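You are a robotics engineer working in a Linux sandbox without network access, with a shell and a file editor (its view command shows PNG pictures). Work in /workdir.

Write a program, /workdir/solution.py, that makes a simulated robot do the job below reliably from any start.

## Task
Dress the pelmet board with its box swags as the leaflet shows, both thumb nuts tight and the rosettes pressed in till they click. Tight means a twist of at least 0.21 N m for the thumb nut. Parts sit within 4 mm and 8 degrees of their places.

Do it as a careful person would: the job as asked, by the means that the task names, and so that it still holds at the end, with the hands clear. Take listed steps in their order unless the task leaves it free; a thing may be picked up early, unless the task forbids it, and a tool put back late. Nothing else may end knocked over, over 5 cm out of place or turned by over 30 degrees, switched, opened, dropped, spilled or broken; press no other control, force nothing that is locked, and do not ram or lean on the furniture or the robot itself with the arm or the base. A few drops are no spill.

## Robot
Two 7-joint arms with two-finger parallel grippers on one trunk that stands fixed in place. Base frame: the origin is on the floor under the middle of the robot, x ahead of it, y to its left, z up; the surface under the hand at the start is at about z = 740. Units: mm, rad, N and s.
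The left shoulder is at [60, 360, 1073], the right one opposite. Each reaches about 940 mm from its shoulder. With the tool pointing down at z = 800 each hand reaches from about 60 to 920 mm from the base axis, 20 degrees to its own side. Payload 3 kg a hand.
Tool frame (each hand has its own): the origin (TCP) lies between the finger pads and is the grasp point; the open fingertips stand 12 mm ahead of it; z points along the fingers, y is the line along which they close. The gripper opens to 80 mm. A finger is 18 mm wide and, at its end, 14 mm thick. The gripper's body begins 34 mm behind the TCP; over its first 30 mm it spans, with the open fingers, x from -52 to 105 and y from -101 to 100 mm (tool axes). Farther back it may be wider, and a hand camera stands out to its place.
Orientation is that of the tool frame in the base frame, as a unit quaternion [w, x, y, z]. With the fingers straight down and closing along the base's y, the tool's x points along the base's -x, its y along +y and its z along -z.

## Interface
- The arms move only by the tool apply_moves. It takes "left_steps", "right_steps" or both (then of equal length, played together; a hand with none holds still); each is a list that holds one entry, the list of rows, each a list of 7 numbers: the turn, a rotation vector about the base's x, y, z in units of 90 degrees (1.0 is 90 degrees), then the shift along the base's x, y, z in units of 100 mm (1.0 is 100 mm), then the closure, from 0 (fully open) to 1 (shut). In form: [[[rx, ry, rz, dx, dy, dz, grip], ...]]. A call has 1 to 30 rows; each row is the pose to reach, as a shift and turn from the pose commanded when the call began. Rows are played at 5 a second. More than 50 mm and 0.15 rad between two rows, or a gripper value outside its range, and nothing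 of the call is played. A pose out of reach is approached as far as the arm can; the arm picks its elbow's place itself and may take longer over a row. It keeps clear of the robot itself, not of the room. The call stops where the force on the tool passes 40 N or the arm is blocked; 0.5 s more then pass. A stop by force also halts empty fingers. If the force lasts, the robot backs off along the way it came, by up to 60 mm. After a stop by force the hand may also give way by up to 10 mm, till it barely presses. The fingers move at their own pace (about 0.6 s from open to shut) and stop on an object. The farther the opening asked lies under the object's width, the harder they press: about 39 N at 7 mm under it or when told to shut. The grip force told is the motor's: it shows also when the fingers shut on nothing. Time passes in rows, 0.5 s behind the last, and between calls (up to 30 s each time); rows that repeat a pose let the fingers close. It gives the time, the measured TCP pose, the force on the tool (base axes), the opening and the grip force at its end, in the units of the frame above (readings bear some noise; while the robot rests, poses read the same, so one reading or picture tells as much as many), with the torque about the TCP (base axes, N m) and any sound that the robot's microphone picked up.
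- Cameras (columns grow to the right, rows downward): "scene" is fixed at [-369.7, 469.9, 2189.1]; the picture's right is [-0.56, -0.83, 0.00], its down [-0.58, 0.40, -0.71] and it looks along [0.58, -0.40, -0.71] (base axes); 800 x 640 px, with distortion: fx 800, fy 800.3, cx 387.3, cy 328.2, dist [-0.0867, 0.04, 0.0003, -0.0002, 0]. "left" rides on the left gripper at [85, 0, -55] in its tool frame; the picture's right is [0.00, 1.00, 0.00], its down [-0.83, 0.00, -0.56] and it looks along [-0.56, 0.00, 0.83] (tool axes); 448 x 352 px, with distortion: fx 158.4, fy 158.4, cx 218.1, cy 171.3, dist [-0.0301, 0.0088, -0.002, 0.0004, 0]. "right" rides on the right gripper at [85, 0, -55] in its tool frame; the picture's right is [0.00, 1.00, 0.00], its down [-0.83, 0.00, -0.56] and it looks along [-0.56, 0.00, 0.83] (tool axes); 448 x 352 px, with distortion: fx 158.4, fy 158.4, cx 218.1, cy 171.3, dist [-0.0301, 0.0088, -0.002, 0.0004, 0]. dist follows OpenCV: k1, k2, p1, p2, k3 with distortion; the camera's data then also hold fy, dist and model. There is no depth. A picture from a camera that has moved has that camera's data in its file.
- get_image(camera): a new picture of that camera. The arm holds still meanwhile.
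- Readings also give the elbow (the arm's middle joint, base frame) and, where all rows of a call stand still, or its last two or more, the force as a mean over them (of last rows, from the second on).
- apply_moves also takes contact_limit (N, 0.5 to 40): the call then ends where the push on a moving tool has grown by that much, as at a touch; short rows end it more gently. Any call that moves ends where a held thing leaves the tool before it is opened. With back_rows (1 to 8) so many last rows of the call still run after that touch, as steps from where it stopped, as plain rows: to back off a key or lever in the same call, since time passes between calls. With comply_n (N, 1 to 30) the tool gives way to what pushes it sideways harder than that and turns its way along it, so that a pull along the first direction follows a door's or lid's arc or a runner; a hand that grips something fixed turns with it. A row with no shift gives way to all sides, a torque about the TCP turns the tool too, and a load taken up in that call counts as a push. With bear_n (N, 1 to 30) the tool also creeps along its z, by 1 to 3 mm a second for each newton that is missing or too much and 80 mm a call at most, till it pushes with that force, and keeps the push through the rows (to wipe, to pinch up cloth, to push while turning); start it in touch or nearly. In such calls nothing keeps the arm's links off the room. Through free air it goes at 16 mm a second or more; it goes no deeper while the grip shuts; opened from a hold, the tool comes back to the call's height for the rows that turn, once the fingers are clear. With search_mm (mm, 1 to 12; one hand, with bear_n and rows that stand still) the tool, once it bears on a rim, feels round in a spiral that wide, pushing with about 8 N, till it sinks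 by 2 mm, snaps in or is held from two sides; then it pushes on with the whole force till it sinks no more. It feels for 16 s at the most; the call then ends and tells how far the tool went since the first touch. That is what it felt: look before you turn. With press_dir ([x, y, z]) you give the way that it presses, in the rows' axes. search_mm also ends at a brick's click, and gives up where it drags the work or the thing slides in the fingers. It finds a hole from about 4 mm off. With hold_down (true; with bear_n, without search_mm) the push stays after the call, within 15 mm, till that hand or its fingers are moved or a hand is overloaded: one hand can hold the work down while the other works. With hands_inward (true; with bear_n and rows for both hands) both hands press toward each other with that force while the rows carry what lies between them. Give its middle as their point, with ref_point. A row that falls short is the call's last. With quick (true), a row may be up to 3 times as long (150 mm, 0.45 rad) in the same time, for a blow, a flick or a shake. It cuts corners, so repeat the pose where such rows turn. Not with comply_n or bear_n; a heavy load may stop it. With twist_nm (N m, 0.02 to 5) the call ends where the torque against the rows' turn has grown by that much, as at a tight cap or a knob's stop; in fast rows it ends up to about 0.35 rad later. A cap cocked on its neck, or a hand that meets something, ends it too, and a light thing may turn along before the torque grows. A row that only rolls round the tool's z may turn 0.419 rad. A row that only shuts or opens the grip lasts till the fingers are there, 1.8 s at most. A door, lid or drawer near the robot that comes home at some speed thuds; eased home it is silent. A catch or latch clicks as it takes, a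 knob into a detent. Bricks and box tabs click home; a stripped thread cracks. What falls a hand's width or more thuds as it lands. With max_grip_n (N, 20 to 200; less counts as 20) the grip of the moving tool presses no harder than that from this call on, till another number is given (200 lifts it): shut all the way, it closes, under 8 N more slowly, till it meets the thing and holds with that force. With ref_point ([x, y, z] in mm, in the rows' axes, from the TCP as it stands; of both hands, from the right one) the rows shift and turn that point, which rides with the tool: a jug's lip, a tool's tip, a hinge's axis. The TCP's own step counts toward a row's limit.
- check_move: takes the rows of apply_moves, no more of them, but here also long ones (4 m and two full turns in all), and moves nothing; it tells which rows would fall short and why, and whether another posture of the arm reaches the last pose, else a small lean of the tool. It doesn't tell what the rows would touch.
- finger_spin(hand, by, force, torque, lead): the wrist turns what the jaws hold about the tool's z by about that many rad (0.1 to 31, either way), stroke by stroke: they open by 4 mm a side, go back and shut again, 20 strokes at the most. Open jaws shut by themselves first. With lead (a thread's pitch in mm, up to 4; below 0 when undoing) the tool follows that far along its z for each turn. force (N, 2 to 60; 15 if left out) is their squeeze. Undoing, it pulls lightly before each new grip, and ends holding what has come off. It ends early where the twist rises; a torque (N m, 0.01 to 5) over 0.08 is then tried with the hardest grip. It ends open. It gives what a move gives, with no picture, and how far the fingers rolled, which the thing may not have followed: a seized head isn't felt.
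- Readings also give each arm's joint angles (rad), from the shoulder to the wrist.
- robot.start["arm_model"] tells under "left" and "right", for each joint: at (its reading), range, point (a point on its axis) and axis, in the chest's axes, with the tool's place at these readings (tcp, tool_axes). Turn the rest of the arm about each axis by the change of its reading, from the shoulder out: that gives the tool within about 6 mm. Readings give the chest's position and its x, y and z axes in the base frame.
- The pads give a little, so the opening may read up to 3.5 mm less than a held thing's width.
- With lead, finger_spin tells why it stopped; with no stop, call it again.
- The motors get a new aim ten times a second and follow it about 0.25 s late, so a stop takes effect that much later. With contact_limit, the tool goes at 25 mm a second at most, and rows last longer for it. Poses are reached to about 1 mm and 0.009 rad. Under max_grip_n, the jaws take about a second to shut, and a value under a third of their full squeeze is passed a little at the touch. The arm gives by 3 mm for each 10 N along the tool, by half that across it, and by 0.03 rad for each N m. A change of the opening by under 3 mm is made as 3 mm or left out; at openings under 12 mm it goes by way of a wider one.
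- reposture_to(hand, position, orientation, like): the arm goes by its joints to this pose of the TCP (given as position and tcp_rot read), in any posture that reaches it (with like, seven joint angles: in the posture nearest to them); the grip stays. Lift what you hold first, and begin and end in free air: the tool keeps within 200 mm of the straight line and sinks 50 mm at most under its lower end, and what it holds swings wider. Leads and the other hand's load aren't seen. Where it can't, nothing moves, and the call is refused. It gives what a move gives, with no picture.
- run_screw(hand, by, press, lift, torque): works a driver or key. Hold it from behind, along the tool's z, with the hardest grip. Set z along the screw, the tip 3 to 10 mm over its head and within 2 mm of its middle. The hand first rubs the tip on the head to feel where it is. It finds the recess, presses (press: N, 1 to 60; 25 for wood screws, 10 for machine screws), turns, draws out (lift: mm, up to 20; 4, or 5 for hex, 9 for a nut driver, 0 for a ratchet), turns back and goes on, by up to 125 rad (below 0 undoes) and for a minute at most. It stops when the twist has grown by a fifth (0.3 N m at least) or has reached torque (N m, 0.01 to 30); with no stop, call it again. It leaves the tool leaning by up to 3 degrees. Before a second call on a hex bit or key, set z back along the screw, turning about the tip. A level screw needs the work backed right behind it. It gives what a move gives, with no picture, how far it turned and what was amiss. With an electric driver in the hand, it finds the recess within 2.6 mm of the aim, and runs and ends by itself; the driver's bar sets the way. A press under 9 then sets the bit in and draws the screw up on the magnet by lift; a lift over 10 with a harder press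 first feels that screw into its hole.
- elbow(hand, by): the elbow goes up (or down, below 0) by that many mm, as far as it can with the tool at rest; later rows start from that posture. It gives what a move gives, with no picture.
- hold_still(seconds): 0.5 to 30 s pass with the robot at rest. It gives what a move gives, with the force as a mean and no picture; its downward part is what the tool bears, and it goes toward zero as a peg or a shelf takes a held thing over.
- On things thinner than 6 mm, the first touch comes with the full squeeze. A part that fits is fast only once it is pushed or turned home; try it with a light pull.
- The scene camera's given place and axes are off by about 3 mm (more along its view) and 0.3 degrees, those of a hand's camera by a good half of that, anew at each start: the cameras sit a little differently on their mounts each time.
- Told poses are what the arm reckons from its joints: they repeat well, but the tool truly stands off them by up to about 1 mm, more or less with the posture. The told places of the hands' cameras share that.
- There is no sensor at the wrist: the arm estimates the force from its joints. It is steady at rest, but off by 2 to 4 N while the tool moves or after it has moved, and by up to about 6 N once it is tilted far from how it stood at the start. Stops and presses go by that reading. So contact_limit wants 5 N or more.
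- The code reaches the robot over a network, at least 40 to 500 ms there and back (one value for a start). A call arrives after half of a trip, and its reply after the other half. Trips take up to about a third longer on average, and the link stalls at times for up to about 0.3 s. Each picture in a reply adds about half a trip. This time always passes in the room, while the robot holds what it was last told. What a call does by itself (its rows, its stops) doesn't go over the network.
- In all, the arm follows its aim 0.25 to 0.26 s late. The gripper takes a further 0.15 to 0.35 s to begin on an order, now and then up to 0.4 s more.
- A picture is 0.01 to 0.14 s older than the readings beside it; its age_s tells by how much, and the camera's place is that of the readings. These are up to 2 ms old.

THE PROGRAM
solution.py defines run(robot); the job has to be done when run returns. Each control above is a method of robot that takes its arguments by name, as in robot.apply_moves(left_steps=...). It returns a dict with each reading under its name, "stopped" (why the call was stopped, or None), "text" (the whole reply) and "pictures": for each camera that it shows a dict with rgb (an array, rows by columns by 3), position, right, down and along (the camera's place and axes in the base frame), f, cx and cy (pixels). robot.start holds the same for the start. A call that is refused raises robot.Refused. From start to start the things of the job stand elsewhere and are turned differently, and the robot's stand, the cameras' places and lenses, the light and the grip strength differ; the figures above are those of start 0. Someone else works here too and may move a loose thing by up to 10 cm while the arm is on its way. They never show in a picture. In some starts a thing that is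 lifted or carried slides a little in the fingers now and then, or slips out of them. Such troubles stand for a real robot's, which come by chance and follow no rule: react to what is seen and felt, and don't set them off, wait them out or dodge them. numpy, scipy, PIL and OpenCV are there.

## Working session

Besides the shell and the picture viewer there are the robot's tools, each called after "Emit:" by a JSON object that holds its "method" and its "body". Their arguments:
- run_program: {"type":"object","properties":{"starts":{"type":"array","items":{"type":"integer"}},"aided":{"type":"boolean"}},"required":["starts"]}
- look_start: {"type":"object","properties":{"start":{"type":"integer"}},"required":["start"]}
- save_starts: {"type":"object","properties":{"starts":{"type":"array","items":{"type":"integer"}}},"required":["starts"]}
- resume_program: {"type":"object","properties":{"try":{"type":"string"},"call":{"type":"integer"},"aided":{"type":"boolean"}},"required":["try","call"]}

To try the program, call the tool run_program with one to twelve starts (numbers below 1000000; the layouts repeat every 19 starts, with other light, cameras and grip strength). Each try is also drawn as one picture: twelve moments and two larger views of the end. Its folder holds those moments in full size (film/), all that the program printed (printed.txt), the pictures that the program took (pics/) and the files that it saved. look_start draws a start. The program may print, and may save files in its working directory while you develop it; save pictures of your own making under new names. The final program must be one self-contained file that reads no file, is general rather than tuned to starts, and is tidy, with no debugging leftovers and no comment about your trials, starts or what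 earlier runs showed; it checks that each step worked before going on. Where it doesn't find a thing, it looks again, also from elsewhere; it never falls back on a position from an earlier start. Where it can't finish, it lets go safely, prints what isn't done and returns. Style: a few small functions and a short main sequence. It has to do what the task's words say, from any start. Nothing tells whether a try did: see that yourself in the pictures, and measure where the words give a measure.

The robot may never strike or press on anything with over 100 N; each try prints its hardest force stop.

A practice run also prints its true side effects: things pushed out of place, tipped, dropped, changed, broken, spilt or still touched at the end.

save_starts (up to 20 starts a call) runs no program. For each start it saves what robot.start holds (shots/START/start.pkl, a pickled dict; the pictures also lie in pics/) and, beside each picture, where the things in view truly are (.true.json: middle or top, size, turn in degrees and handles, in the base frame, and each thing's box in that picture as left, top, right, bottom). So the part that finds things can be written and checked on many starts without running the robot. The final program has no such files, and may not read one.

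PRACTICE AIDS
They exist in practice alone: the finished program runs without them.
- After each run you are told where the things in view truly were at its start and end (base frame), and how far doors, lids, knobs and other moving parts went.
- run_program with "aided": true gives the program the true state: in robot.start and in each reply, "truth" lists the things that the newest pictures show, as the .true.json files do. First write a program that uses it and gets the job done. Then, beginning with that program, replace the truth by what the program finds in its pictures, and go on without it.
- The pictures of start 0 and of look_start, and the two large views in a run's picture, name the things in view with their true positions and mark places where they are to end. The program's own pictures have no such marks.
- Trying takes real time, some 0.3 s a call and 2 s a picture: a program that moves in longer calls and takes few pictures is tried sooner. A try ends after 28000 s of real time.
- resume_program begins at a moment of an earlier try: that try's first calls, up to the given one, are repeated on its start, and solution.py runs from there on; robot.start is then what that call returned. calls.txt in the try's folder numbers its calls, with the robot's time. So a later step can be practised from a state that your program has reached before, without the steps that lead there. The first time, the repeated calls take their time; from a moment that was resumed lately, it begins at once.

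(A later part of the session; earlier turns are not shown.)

```bash
cd /workdir && cat src/p5.py
```

```text
# ---------------------------------------------------------------- fallen parts

SWING_Z = SAFE_Z + 150    # parts are turned over at this height
PAD_PLANE = twist((0, 0, 0, 90, 0, 0))
OPEN_X = -140             # midway between the drapes and the table's edge
WAYS_OUT = box((0, -25, -50, -80, -120), (0, -45, 45, -100, 100, -160, 160), (3, 22))


def sight(view, kind, parts, racks=()):
    """A view with its clues to a part, given the other parts and the racks that are known."""
    return view, clues(view, kind, bodies(parts), racks)


def close_stands(bench, spot, obstacles):
    """Places for a look at a spot from the front and from either side, as low as the hand can safely go."""
    for aside in (0, -120, 120):
        way_down = bench.board @ [pose(min(spot[0], -120), spot[1] + aside, z) for z in range(130, -130, -20)]
        free = (clearance(hand(80), way_down @ DOWN, obstacles) > 14) & (way_down[:, 2, 3] > bench.board[2, 3] + spot[2] + 50)
        yield way_down[max(np.cumprod(free).sum() - 2, 0)]


def find_fallen(bench, kind, side):
    """Looks along the whole bench for a part that may lie any way. Returns its pose, the sights and all other parts."""
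    views, parts = [], [*bench.placed, (LEAFLET, bench.board)]
    taken = [kind.name] + [other.name for other, _ in parts]
    for y in (400, 110, -110, -400):
        views.append(bench.look_out(-130 if abs(y) < 250 else -100, y))
        stored = (STRIP, NUT) if abs(y) < 250 else (SWAG, BELL, TAILS[np.sign(y)], ROSETTE)
        parts += [(other, T) for other in stored if other.name not in taken or side * y < -250 or other is ROSETTE
                  for T in bench.spot(other, views[-1], y)]
    sights = [sight(view, kind, parts, bench.racks) for view in views]
    spots = carry(bench.board, box(range(-240, 120, 10), range(-620, 620, 10), np.arange(TABLE_Z, 50, 10)))
    part, _ = match(sights, kind, guesses(sights, kind, spots), bench.obstacles(parts))
    for stand in close_stands(bench, bench.local(part @ pose(*middle(kind))), bench.obstacles([*parts, (kind, part)])):
        with suppress(Trouble):
            sights.append(sight(bench.look_from(stand), kind, parts, bench.racks))
    part, quality = match(sights, kind, np.r_[turns(kind, part), guesses(sights, kind, spots)], bench.obstacles(parts))
    if quality < 0.22:
        raise Trouble(f'the {kind.name} is not to be found on the bench')
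    return part, sights, parts


def way_in(part, route, grip):
    """Where the tool goes, from high up to just before the grip."""
    return [route[2] @ grip.tool] + [T @ grip.tool @ pose(z=-WAY_IN) for T in (route[1], part)]


def way_out(bench, kind, part, grip, obstacles, margin, wish=(0, 0, 10)):
    """A route that draws a part out of its corner, much as wished, and then lifts it clear of everything; or None."""
    tool, outs = part @ grip.tool, sorted(WAYS_OUT, key=lambda out: norm(out - wish)) @ bench.board[:3, :3].T
    if not grip.arm.reaches(tool @ pose(z=-WAY_IN), tool):
        return None
    outs, backs = np.repeat(outs, 2, 0), np.outer([-20, -8] * len(outs), tool[:3, 2])
    ways = np.tile(part, (len(outs), 18, 1, 1))
    ways[..., :3, 3] += backs[:, None] + outs[:, None] * np.minimum(np.arange(18) / 7, 1)[:, None]
    ways[:, 8:, 2, 3] += np.arange(20, 250, 25)
    room = clearance(kind.body, ways.reshape(-1, 4, 4), obstacles).reshape(len(ways), -1)
    for way in ways[(room.min(1) > -5) & (room[:, 8:].min(1) > 10)]:
        if clearance(hand(grip.width), way @ grip.tool, obstacles).min() > margin:
            route = [way[0], way[7], raised(way[7], SWING_Z - (way[7] @ grip.tool)[2, 3])]
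            if grip.arm.reaches(*way_in(part, route, grip), tool):
                return route


def meeting(*grips):
    """A pose of the part at which both arms reach their grips, coming down from either side; or None."""
    right, left = [grip.tool for grip in sorted(grips, key=lambda grip: grip.arm.side)]
    half = np.arccos(np.clip(left[:3, 2] @ right[:3, 2], -1, 1)) / 2
    ways = [(0, -side * np.sin(half), -np.cos(half)) for side in SIDES] + [(0, 0, 0.01)]
    for pitch in (-20, -45, 5) if half > 0.4 else ():
        turn = Rotation.align_vectors(ways, [left[:3, 2], right[:3, 2], right[:3, 0] + 0.9 * left[:3, 0]])[0]
        place = pose(610, 0, SWING_Z, pitch=pitch) @ framed((0, 0, 0), turn.as_matrix().T) @ pose(*-(left + right)[:3, 3] / 2)
        if all(grip.arm.reaches(place @ grip.tool @ pose(z=-130), place @ grip.tool) for grip in grips):
            return place


def plan(bench, kind, part, goals, obstacles):
    """Grips that lead to one of the goal grips, by turns of either arm, and the way out for the first of them."""
    def room(beside):
        return clearance(hand(widths), tools, [carry(beside.tool, solid) for solid in hand(beside.width)])

    def best(arm, merits, count):
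        return [Grip(arm, tools[i], widths[i]) for i in np.argsort(-merits)[:count] if merits[i] > 0]

    def chains(margin):
        yield from ([goal] for goal in goals if clearance(hand(goal.width), (part @ goal.tool)[None], obstacles) > margin)
        picks = (free > margin) * (upright > 0.3) * (free.clip(None, 10) + 10 * upright + 6 * firm)
        for goal in goals:
            yield from ([pick, goal] for pick in best(bench.other(goal.arm), (picks + room(goal)) * (picks * (room(goal) - 6) > 0), 12))
        for goal in goals:
            for pick in best(goal.arm, picks, 12):
                between = (np.minimum(room(goal), room(pick)) - 6) * firm * (widths + 20)
                yield from ([pick, grip, goal] for grip in best(bench.other(goal.arm), between, 6))

    tools, widths, firm = square_grips(kind)
    free, upright = clearance(hand(widths), part @ tools, obstacles), -(part @ tools)[:, 2, 2]
    for margin in (4, 1):
        for chain in chains(margin):
            if chain[0].arm.reaches(part @ chain[0].tool) and all(meeting(*pair) is not None for pair in pairwise(chain)):
                if route := way_out(bench, kind, part, chain[0], obstacles, margin):
                    return chain, route
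    x, y, _ = bench.local(part @ pose(*middle(kind)))
    into_the_open = OPEN_X - x, (y.clip(-150, 150) if abs(y) < 420 else np.sign(y) * 540) - y, 10
    nearer_first = sorted(bench.arms, key=lambda arm: norm(part[:3, 3] - arm.shoulder))
    for (tool, width), arm in product(loose_grips(kind, part, obstacles), nearer_first):
        if route := way_out(bench, kind, part, Grip(arm, tool, width, True), obstacles, 1, into_the_open):
            return [Grip(arm, tool, width, True)], route
    raise Trouble(f'the {kind.name} lies out of reach')


def hand_over(load, grip, parts):
    """Passes a part to the other hand."""
    place, giver = meeting(load.grip, grip), load.arm
    load.swing(place)
    grip.arm.open()
    grip.arm.swing(place @ grip.tool @ pose(z=-130))
    try:
        views = [giver.look(), grip.arm.look()]
        grip.arm.move(place @ grip.tool @ pose(z=-WAY_IN), stride=15)
        views.append(grip.arm.look())
        for view in views[1:]:
            view.in_front += views[0].in_front
        place = recheck(load.squeezed(), place, [sight(view, load.kind, parts) for view in views], giver.tool @ PAD_PLANE)
        close = fit(views[-1], load.squeezed().shape, place, SHAKY)
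        if grip.tool[2, 2] < -0.8 and is_a(load.kind, views[-1], close):
            place = close.pose
        grip.arm.creep(place @ grip.tool @ pose(z=-WAY_IN))
        taken = Load(load.kind, place, grip)
        taken.origin = None
        load.release()
    finally:
        idle = grip.arm if giver.load else giver
        idle.open()
        idle.move(idle.tool @ pose(z=-130), stride=15)
        idle.park()
    return taken


def retrieve(bench, kind, goals, place):
    """Takes up a fallen part, passes it from hand to hand till one of the goal grips has it, and brings it to a place."""
    part, sights, parts = find_fallen(bench, kind, np.sign(round(bench.local(place)[1])))
    over = at_height(place @ pose(-90), SWING_Z)
    goals = [goal for goal in goals if goal.arm.reaches(over @ goal.tool, place @ goal.tool)] or [bench.choose(goals, place)]
    (pick, *further), route = plan(bench, kind, part, goals, bench.obstacles(parts))
    arm = pick.arm
    bench.other(arm).park()
    arm.open()
    arm.rise()
    way = way_in(part, route, pick)
    arm.swing(way[0])
    try:
        for goal in way[1:]:
            arm.move(goal, stride=15, contact_limit=15)
        sights = sights[-2:] + [sight(arm.look(), kind, parts, bench.racks)]
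        load = Load(kind, recheck(kind, part, sights, pose(*carry(part, middle(kind))[0])), pick)
    except Trouble:
        for goal in reversed(way):
            arm.move(goal, stride=15)
        raise
    load.carry(*route[:2 if pick.loose else 3], contact_limit=20)
    if pick.loose:
        load.let_go()
        raise Trouble(f'the {kind.name} had to be drawn out of a corner')
    for grip in further:
        load = hand_over(load, grip, parts)
    load.swing(over)
    load.carry(place)
    return load
```

```bash
cd /workdir && cat src/p1.py src/p1b.py src/p2d.py src/p3.py
```

```text
"""Dresses the pelmet board: swags, bell, tails, cover strip, thumb nuts, rosettes.

Poses are 4x4 matrices in the base frame (mm, degrees). In the frame of the board and of each
part, x points to the back, y along the board and z up.
"""
from collections import namedtuple
from contextlib import suppress
from itertools import pairwise, product

import cv2
import numpy as np
from numpy.linalg import inv, norm
from scipy.ndimage import map_coordinates
from scipy.optimize import least_squares
from scipy.spatial import ConvexHull
from scipy.spatial.transform import Rotation


# ---------------------------------------------------------------- geometry

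def pose(x=0.0, y=0.0, z=0.0, yaw=0.0, pitch=0.0):
    """A shift, then a pitch about y, then a yaw about the pitched z."""
    T = np.eye(4)
    T[:3, :3] = Rotation.from_euler('YZ', [pitch, yaw], degrees=True).as_matrix()
    T[:3, 3] = x, y, z
    return T


def twist(step):
    """The pose for a shift (mm) and a rotation vector (degrees)."""
    T = pose(*step[:3])
    T[:3, :3] = Rotation.from_rotvec(step[3:], degrees=True).as_matrix()
    return T


def framed(origin, axes):
    T = pose(*origin)
    T[:3, :3] = Rotation.from_matrix(np.transpose(axes)).as_matrix()
    return T


def carry(T, points):
    return np.asarray(points, float) @ T[..., :3, :3].swapaxes(-1, -2) + T[..., None, :3, 3]


def gap(start, goal):
    """The shift and the turn (degrees) from one pose to another, in base axes."""
    turn = Rotation.from_matrix(goal[:3, :3] @ start[:3, :3].T).as_rotvec(degrees=True)
    return goal[:3, 3] - start[:3, 3], turn


def distance(start, goal):
    return norm(goal[:3, 3] - start[:3, 3])


def raised(T, height):
    return pose(z=height) @ T


def at_height(T, z):
    return raised(T, z - T[2, 3])


def heading(T):
    return np.degrees(np.arctan2(T[1, 0], T[0, 0]))


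def box(xs, ys, zs=(0,)):
    return np.array([(x, y, z) for x in xs for y in ys for z in zs], float)


def ring(x, y, z, radius):
    a = np.linspace(0, 2 * np.pi, 20, endpoint=False)
    return np.c_[x + radius * np.cos(a), y + radius * np.sin(a), np.full_like(a, z)]


# ---------------------------------------------------------------- shapes

Outline = namedtuple('Outline', 'points colour sign')    # convex; sign -1 for a hole
# rest and yaws: the height of its origin and the turns that it may have where it is stored.
# body and rack: convex solids. cloth: the red of its drape.
Kind = namedtuple('Kind', 'name shape rest body cloth rack yaws', defaults=(None, (), range(-40, 41, 5)))


def drapery(name, rest, length, depth, pitch, drape, cloth, rack):
    """A swag, tail or bell. The origin is on top of the plate that it hangs by, between the holes."""
    plate = box((11.2 - depth, 11.2), (-length / 2, length / 2), (0, -11.2))
    holes = [Outline(ring(0, side * pitch / 2, 0, 4.3), 'lit red', -1) for side in SIDES]
    return Kind(name, [Outline(plate, 'red', 1)] + holes, rest, [drape, plate], cloth, rack)


def moved(T, shape):
    return [outline._replace(points=carry(T, outline.points)) for outline in shape]


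def slab(xs, corners):
    return np.array([(x, y, z) for x in xs for y, z in corners], float)


def round_brass(*levels):
    return Outline(np.vstack([ring(0, 0, z, radius) for z, radius in levels]), 'gold', 1)


def peg_shape(ys):
    levels = (0, 3.8), (7.3, 3.8), (9.5, 2.6)
    return [Outline(np.vstack([ring(0, y, z, r) for z, r in levels]), 'brown', 1) for y in ys]


def strip_shape(stud=0):
    """The origin is on top, between the round holes; studs may stand out of these."""
    bores = [np.vstack([ring(0, side * STUD_Y, 0, 4.6), ring(0, side * STUD_Y, stud, 3.7)]) for side in SIDES]
    sockets = [box((-4.2, 4.2), (-4.2, 4.2)) + (SOCKET_X, side * SOCKET_Y, 0) for side in SIDES]
    return [Outline(box((-39, 13), (-236.3, 236.3)), 'red', 1)] + [Outline(hole, 'red', -1) for hole in bores + sockets]


def rosette_shape():
    """Arm, disc and button; the origin is on the arm, over its peg."""
    def upright(*rings):
        return np.vstack([ring(0, -8.2, x, r)[:, [2, 0, 1]] for x, r in rings])
    return [Outline(box((-45, 7.4), (-6.9, 6.9)), 'gilt', 1),
            Outline(upright((-46.6, 20.5), (-51.6, 20.5)), 'gold', 1),
            Outline(upright((-55.4, 6.4), (-57.7, 3.8)), 'red', 1)]


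# The board's frame has its origin on the ledge, in the middle of the row of pegs.
SIDES = 1, -1
LEDGE_Z = 924.6                      # above the floor
PEG_YS = [side * y for y in (18, 82, 146, 184, 220) for side in SIDES]
SWAG_Y, TAIL_Y = 114, 202
STUD_X, STUD_Y = 27.3, 110
SOCKET_X, SOCKET_Y = -24.8, 202.2    # the square holes, in the strip's frame
PLATE_SEAT, STRIP_SEAT = 11, 22.3    # heights of their tops over the ledge
NUT_SEAT, ROSETTE_SEAT = 15, 4       # heights of their tops over the strip

TABLE_Z = -184.6

SWAG_CLOTH = np.array([(x, y, z) for y in np.linspace(-109, 109, 7)
                       for x in (-15, y * y / 2100 - 26) for z in (-12, y * y / 165 - 130)])
SWAG_DRAPE = np.array([(x, y, z) for y in np.linspace(-111, 111, 7)
                       for x in (-13, y * y / 1250 - 31.5) for z in (-11, y * y / 185 - 131)])
TAIL_DRAPE = slab((-34, -24), [(-31.5, -11), (31.5, -11), (31.5, -168), (-31.5, -82)])
TAIL_CLOTH = slab((-32.5, -27), [(-28.5, -11), (29, -11), (29, -158), (-28.5, -80)])
BELL_CONE = np.array([(-24 - depth * np.sin(a), width * np.cos(a), z) for a in np.linspace(0, np.pi, 5)
                      for depth, width, z in ((9, 19, -11), (16, 30, -111))])
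SWAG_RACK = [box((-11, 11), (y - 11, y + 11), (0, -141)) for y in (-32, 32)] + [box((-11, 35), (-45, 45), (-132, -141))]
TALL_RACK = [box((-24, 11), (-32, 32), (0, -177)), box((-24, 32), (-32, 32), (-160, -177))]

SWAG = drapery('swag', -44.3, 104.4, 34, 64, SWAG_DRAPE, SWAG_CLOTH, SWAG_RACK)
BELL = drapery('bell', -8.3, 58, 48.4, 36, BELL_CONE, BELL_CONE, TALL_RACK)
TAILS = {side: drapery('tail', -8.3, 64.4, 50, 36, TAIL_DRAPE * (1, side, 1), TAIL_CLOTH * (1, side, 1), TALL_RACK)
         for side in SIDES}
STRIP = Kind('cover strip', strip_shape(), -164, [box((-39, 13), (-236, 236), (0, -11))], yaws=range(-40, 41, 2))
NUT_DISC, NUT_HOLE = round_brass((0, 14.7), (-9, 14.7)), Outline(ring(0, 0, 0, 3.8), 'lit gold', -1)
NUT = Kind('thumb nut', [NUT_DISC, NUT_HOLE], -171, [NUT_DISC.points[::2] * (1, 1, 4 / 3)], yaws=[0])
UPTURNED_NUT = NUT._replace(shape=[round_brass((0, 7.5), (-6.3, 14.7), (-15, 14.7)), NUT_HOLE])
STANDING_NUT = NUT._replace(shape=moved(pose(-4.5, pitch=-90), [NUT_DISC, round_brass((-7, 7), (-15, 7))]),
                            yaws=range(0, 360, 15))
ROSETTE = Kind('rosette', rosette_shape(), -102.3,
               [box((-45, 7.4), (-6.9, 6.9), (0, -3)), rosette_shape()[1].points[::2], box((-3.7, 3.7), (-3.7, 3.7), (-3, -12.5))],
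               rack=[box((-56, 16), (-36, 36), (-30, -83)), box((-38, 16), (-36, 36), (-3, -83))])
LEAFLET = Kind('leaflet', [], 0, [box((110, 200), (-300, 300), (-20, 400))])    # its red drawings are no parts

# The table, the board, its stand and the battens that the strip lies on.
FIXTURES = [box((-229, 600), (-700, 650), (TABLE_Z - 60, TABLE_Z)), box((-13, 70), (-238, 238), (-60, 12)),
            box((-12, 78), (-193, 193), (TABLE_Z, -169))]
FIXTURES += [box(xs, (side * y - half, side * y + half), zs) for side in SIDES for xs, y, half, zs in (
    ((20, 46), 140, 13, (-169, -60)), ((-144, -28), 146, 11, (TABLE_Z, -175)), ((23, 32), STUD_Y, 4, (12, 39)))]

PAD_RIM = np.array([(6.2, 51, 12.5), (6.0, 40.2, 12.2), (2.4, 37, 7.0), (-0.5, 37, 2.9),
                    (-6.2, 39.6, -5.4), (-6.3, 47.9, -5.6), (-1.0, 55.6, 2.1)])
OPEN_PADS = [Outline(PAD_RIM * (1, side, 1), 'dark', 1) for side in SIDES]    # in the tool's frame
FINGER = np.vstack([box((-9, 9), (0, 14), (12, -6)), box((-9, 9), (14, 36), [-34])])
PALM = [box((-26, 26), (-101, 101), (-34, -105)), box((-54, 0), (-18, 18), (-40, -80)),
        box((62, 105), (-22, 22), (-38, -80)), box((0, 90), (-22, 22), (-70, -130)),
        box((-48, 48), (-48, 48), (-105, -220)), np.vstack([ring(-41, -41, z, 32)[::2] for z in (-108, -150)])]
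PLAY = 18      # the fingers come in so much wider than the part
WAY_IN = 45    # and from so far off


# ---------------------------------------------------------------- grips and collisions

def fingers(opening):
    finger = FINGER + np.multiply.outer(opening / 2, (0, 1, 0))[..., None, :]
    return [finger, finger * (1, -1, 1)]


def hand(width):
    """The solids that a hand sweeps as it comes in to grip something that wide."""
    solids = fingers(np.minimum(width + PLAY, 80)) + PALM
    return [np.concatenate([solid, solid - (0, 0, WAY_IN)], -2) for solid in solids]


def facings(solid):
    normals = ConvexHull(solid.reshape(-1, *solid.shape[-2:])[0]).equations[:, :3]
    return np.unique((normals * np.sign(normals @ (1, 2.3, 4.7))[:, None]).round(3), axis=0)


def clearance(solids, poses, obstacles):
    """For each pose of the solids, how far they keep from the obstacles (up to 15 mm; below 0 where they overlap)."""
    least = np.full(len(poses), 15.0)
    for solid in solids:
        corners, own = carry(poses, solid), facings(solid) @ poses[:, :3, :3].swapaxes(1, 2)
        for obstacle in obstacles:
            apart = np.maximum(corners.min(1) - obstacle.max(0), obstacle.min(0) - corners.max(1)).max(1)
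            near = np.flatnonzero((apart < least) & (least > -10))
            if len(near):
                other = np.tile(facings(obstacle), (len(near), 1, 1))
                crossed = np.cross(own[near, :, None], other[:, None]).reshape(len(near), -1, 3)
                ways = np.concatenate([own[near], other, crossed + 1e-6], 1).swapaxes(1, 2)
                ways /= norm(ways, axis=1, keepdims=True)
                a, b = corners[near] @ ways, obstacle @ ways
                least[near] = np.minimum(least[near], np.maximum(a.min(1) - b.max(1), b.min(1) - a.max(1)).max(1))
    return least


def filling(solid):
    cells, planes = solid.min(0) + box(*[np.arange(1, length, 2) for length in np.ptp(solid, axis=0)]), ConvexHull(solid).equations
    return cells[(cells @ planes[:, :3].T + planes[:, 3]).max(1) < 0]


def pinches(solid):
    """Tool poses, widths and firmness of the grips across a solid along one of its axes, from all sides."""
    low, size, cells = solid.min(0), np.ptp(solid, axis=0), filling(solid)
    for axis in range(3):
        across = np.arange(3) != axis
        for spot in low + size * box(*[(np.arange(count) + 0.5) / count for count in across * (size // 42) * 2 + 1]):
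            aside = abs(cells - spot)[:, across].max(1)
            if aside.min() > 1.5:
                continue
            pinched = cells[aside < 8]
            extent = np.ptp(pinched, axis=0) + 2
            width, taper = extent[axis], np.ptp(cells[aside < 16, axis]) + 2 - extent[axis]
            spot[axis] = pinched[:, axis].min() + width / 2 - 1
            depths = (0, 9) if 8 * len(pinched) > 0.88 * extent.prod() else [0]
            if width < 68 and taper < 9 and extent[across].max() > 13:
                for side, angle, shallow in product(SIDES, range(0, 360, 15), depths):
                    tool = framed(spot, np.roll(np.diag([side, side, 1]), axis - 1, 1)) @ pose(pitch=angle)
                    yield tool @ pose(z=-shallow), width, taper < 5 and not shallow


def square_grips(kind):
    """The pinches that take a part as it lies, without running into it. The rosette's faces are too thin or too soft."""
    grips = []
    for roll, solid in product(range(0, 90, 15), kind.body):
        if not roll or solid is ROSETTE.body[1] or solid is SWAG_DRAPE:
            slant = twist((0, 0, 0, roll, 0, 0))
            grips += [(slant @ tool, width, firm) for tool, width, firm in pinches(carry(inv(slant), solid))
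                      if not (roll or kind is ROSETTE) or abs(tool[0, 1]) < 0.5 and width > 13]
    tools, widths, firm = map(np.array, zip(*grips))
    free = clearance(hand(widths), tools, kind.body) > 3
    return tools[free], widths[free], firm[free]


def loose_grips(kind, part, obstacles):
    """Tool poses and widths, the best first, that have any bit of a part between the pads and keep clear of the rest."""
    random = np.random.default_rng()
    cells = random.choice(np.vstack([filling(solid) for solid in kind.body]), 500)
    tools = np.tile(np.eye(4), (15000, 1, 1))
    tools[:, :3, :3], tools[:, :3, 3] = Rotation.random(len(tools)).as_matrix(), random.choice(cells, len(tools))
    for spread in (14, 12, 10, 8, 7, 6, 5, 4, 3, 2, 0):
        tools = tools[(part @ tools)[:, 2, 2] < -0.6]
        x, y, z = carry(inv(tools), cells).T
        between = (abs(x) < 9) & (z < 10) & (z > -30)
        low, high = np.where(between, y, 40).min(0), np.where(between, y, -40).max(0)
        tools[:, :3, 3] += tools[:, :3, 1] * (low + high)[:, None] / 2
        widths = (high - low + 4).clip(0)
        room = np.minimum(clearance(hand(widths), part @ tools, obstacles), clearance(hand(widths), tools, kind.body))
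        askew, leaning = np.arccos(abs(tools[:, :3, 1]).max(1).clip(0, 1)), (part @ tools)[:, 2, 2]
        best = np.argsort((4 - room).clip(0) ** 2 + 8 * askew + 12 * leaning - 2 * np.log(between.sum(0) + 1e-30))[:200]
        if not spread:
            return [(tools[i], widths[i]) for i in best[:60:5] if room[i] > 1 and widths[i] > 4]
        tools = np.r_[tools[best], jolt(np.repeat(tools[best], 6, 0), np.zeros(3), spread, random)]


# ---------------------------------------------------------------- arms

DOWN = np.diag([-1.0, 1.0, -1.0, 1.0])    # fingers down, closing along y, the camera nearest the robot
SAFE_Z = LEDGE_Z + 110                    # from here up, hand and load clear everything on the bench
LEAST_REACH, EASY_REACH = 235, 700        # from shoulder to wrist
NEAREST = 320                             # from shoulder to tool, in plan
GIVE = 0.3                                # mm that the arm yields for each newton


class Trouble(Exception):
    """A step did not work."""


class Lost(Trouble):
    """A part does not lie as it was stored."""


class Arm:
    """One arm with its gripper and camera."""

    def __init__(self, robot, name, sounds):
        self.robot, self.name, self.side, self.sounds = robot, name, 1 if name == 'left' else -1, sounds
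        start = robot.start
        self.model, self.chest = start['arm_model'][name], framed(start['chest position'], start['chest axes'])
        self.shoulder, self.tip = carry(self.chest, self.model['point'])[0], framed(self.model['tcp'], self.model['tool_axes'])
        self.closure, self.load, self.wary, self.eye_errors = 0.0, None, False, []
        self.read(start)
        self.picture = start['pictures'][name]
        self.mount = inv(camera_pose(self.picture)) @ self.tool

    def read(self, reply):
        self.reply, self.opening, self.angles = reply, reply[self.name + '_opening'], reply[self.name + '_joint angles']
        self.tool = pose(*reply[self.name + '_position'])
        self.tool[:3, :3] = Rotation.from_quat(np.roll(reply[self.name + '_tcp_rot'], -1)).as_matrix()
        self.sounds.append(str(reply.get('heard')))

    def call(self, control, **arguments):
        self.read(getattr(self.robot, control)(**arguments))
        return self.reply.get('stopped')

    def stretch(self, goal):
        """How far the wrist has to be from the shoulder for this pose of the tool."""
        wrist = goal[:3, 3] - 207 * goal[:3, 2] - self.shoulder
        along = wrist @ goal[:3, 2]
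        return np.hypot(norm(wrist - along * goal[:3, 2]) - 88, along)

    def tool_at(self, angles):
        T = self.chest
        for point, axis, turn in zip(self.model['point'], self.model['axis'], angles - self.model['at']):
            joint = np.eye(4)
            joint[:3, :3] = cv2.Rodrigues(turn * np.array(axis))[0]
            joint[:3, 3] = point - joint[:3, :3] @ point
            T = T @ joint
        return T @ self.tip

    def posture(self, goal, last=None):
        """Joint angles that reach a pose with ease, close to the last ones if these are given; or None."""
        def miss(angles):
            return np.r_[((self.tool_at(angles) - goal)[:3] * (50, 50, 50, 1)).ravel(), 0.3 * (angles - home)[:6]]

        home, (low, high) = self.model['at'], np.transpose(self.model['range'])
        for seed in [last] if last else [home[:6] + [roll] for roll in (-2.2, 0.6)]:
            if LEAST_REACH < self.stretch(goal) < EASY_REACH + 10:
                found = least_squares(miss, seed, bounds=(low + 0.2, high - 0.2), max_nfev=40)
                flipped = abs(found.x[2]) > 1 or last and abs(found.x - last)[::2].max() > 1.1
                if norm(found.fun[:12]) < 0.5 and not flipped:
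                    return found.x.tolist()

    def reaches(self, *goals):
        """Whether it can go from one of the poses to the next without changing its posture much."""
        angles = None
        return all(angles := self.posture(goal, angles) for goal in goals)

    def view(self):
        """The last picture. The open pads in it show how the camera really sits."""
        if self.opening > 79.5:
            plain, along = View(self.picture), np.array(self.picture['along'])
            seeds = [pose(*depth * along) @ self.tool @ pose(*self.eye_error()) for depth in (0, -6, 6, -12, 12)]
            pads = max((fit(plain, OPEN_PADS, seed, SHIFTED) for seed in seeds), key=lambda found: found.shares.sum())
            if pads.shares.min() > 0.45:
                self.eye_errors.append((inv(self.tool) @ pads.pose)[:3, 3])
        pads = [carry(self.tool, finger) for finger in fingers(self.opening)]
        return View(self.picture, -self.tool[:3, :3] @ self.eye_error(), pads)

    def eye_error(self):
        return np.median(self.eye_errors, axis=0) if self.eye_errors else np.zeros(3)

    def look(self):
        self.picture = self.robot.get_image(camera=self.name)['pictures'][self.name]
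        self.tool = camera_pose(self.picture) @ self.mount
        return self.view()

    def shift(self, shift=(0, 0, 0), turn=(0, 0, 0), rows=1, **options):
        """One straight move from the commanded pose; returns why it was stopped, if it was."""
        whole = np.r_[np.divide(turn, 90), np.divide(shift, 100)]
        path = [(whole * min(row / rows, 1)).tolist() + [self.closure] for row in range(1, rows + 2)]
        return self.call('apply_moves', **{self.name + '_steps': [path]}, **options)

    def move(self, goal, stride=40, **options):
        """Goes straight to a pose. Once it has run into something, it always feels its way."""
        if self.wary:
            options.setdefault('contact_limit', 20)
        for _ in range(2):
            shift, turn = gap(self.tool, goal)
            rows = int(max(norm(shift) / stride, norm(turn) / 7)) + 1
            legs = rows // 29 + 1
            for _ in range(legs):
                if stopped := self.shift(shift / legs, turn / legs, rows // legs + (legs > 1), **options):
                    self.wary |= 'passed its limit' in stopped
                    raise Trouble(stopped.split(';')[0])
            if distance(self.tool, goal) < 6:
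                return
        raise Trouble(f'the {self.name} hand cannot reach')

    def swing(self, goal):
        """Goes by the joints, a stretch at a time, through free air to a pose that may be turned any way."""
        start, end = self.angles, self.posture(goal)
        if not end:
            return self.move(goal)
        lowest = min(self.tool[2, 3], goal[2, 3])
        path = np.linspace(start, end, int(abs(np.subtract(end, start)).max()) + 2)[1:]
        for angles, T in zip(path, [*map(self.tool_at, path[:-1]), goal]):
            T = raised(T, max(lowest - T[2, 3], 0))
            turn = np.roll(Rotation.from_matrix(T[:3, :3]).as_quat(), 1)
            try:
                stopped = self.call('reposture_to', hand=self.name, position=T[:3, 3].tolist(),
                                    orientation=turn.tolist(), like=angles.tolist())
            except self.robot.Refused:
                stopped = self.move(T)
            if stopped:
                raise Trouble(stopped.split(';')[0])

    def creep(self, goal):
        """A slow move close to things, which ends at a touch."""
        self.move(goal, stride=5, contact_limit=10)

    def settle(self, goal, lever=30):
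        """Takes out the last half millimetre, also for points a lever's length from the fingers."""
        for _ in range(10):
            shift, turn = gap(self.tool, goal)
            if norm(shift[:2]) + lever * abs(np.radians(turn[2])) < 0.45:
                return
            self.shift(shift / 2, turn / 2)

    def sink(self, depth, force=7):
        """Goes down till it touches."""
        return self.shift((0, 0, -depth), rows=min(round(depth), 29), contact_limit=force)

    def bear(self, force, **options):
        """Presses straight down, then eases off."""
        if not self.shift(rows=8, bear_n=force, press_dir=[0, 0, -1], **options):
            self.shift((0, 0, force * GIVE))

    def travel(self, goal):
        """Goes up, across and down. A half turn goes the way that keeps the camera on the arm's own side."""
        self.rise()
        over = self.above(goal)
        if self.tool[2, 2] > -0.8 or abs(self.angles[2]) > 1.3:
            self.swing(raised(over, 60))
        elif norm(gap(self.tool, over)[1]) > 135:
            self.move(self.tool @ pose(yaw=self.side * (90 if self.camera_is_near() else -90)))
        self.move(over)
        if distance(over, goal) > 0:
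            self.move(goal, stride=30, contact_limit=20)

    def outward(self, T):
        """The pose, moved far enough from the shoulder for the elbow to fold."""
        out = T[:2, 3] - self.shoulder[:2]
        return pose(*out * max(NEAREST / norm(out) - 1, 0)) @ T

    def above(self, T):
        return at_height(self.outward(T), max(SAFE_Z, T[2, 3]))

    def camera_is_near(self):
        return self.tool[:2, 0] @ (self.tool[:2, 3] - self.shoulder[:2]) < 0

    def rise(self):
        if self.tool[2, 3] < SAFE_Z - 5:
            self.move(self.above(self.tool))

    def park(self):
        goal = pose(*self.shoulder + (340, 200 * self.side, 110)) @ DOWN
        if distance(self.tool, goal) > 10:
            self.travel(goal)

    def open(self, opening=80):
        closure = max(1 - opening / 80, 0.0)
        if closure != self.closure:
            self.closure = closure
            self.shift()
```

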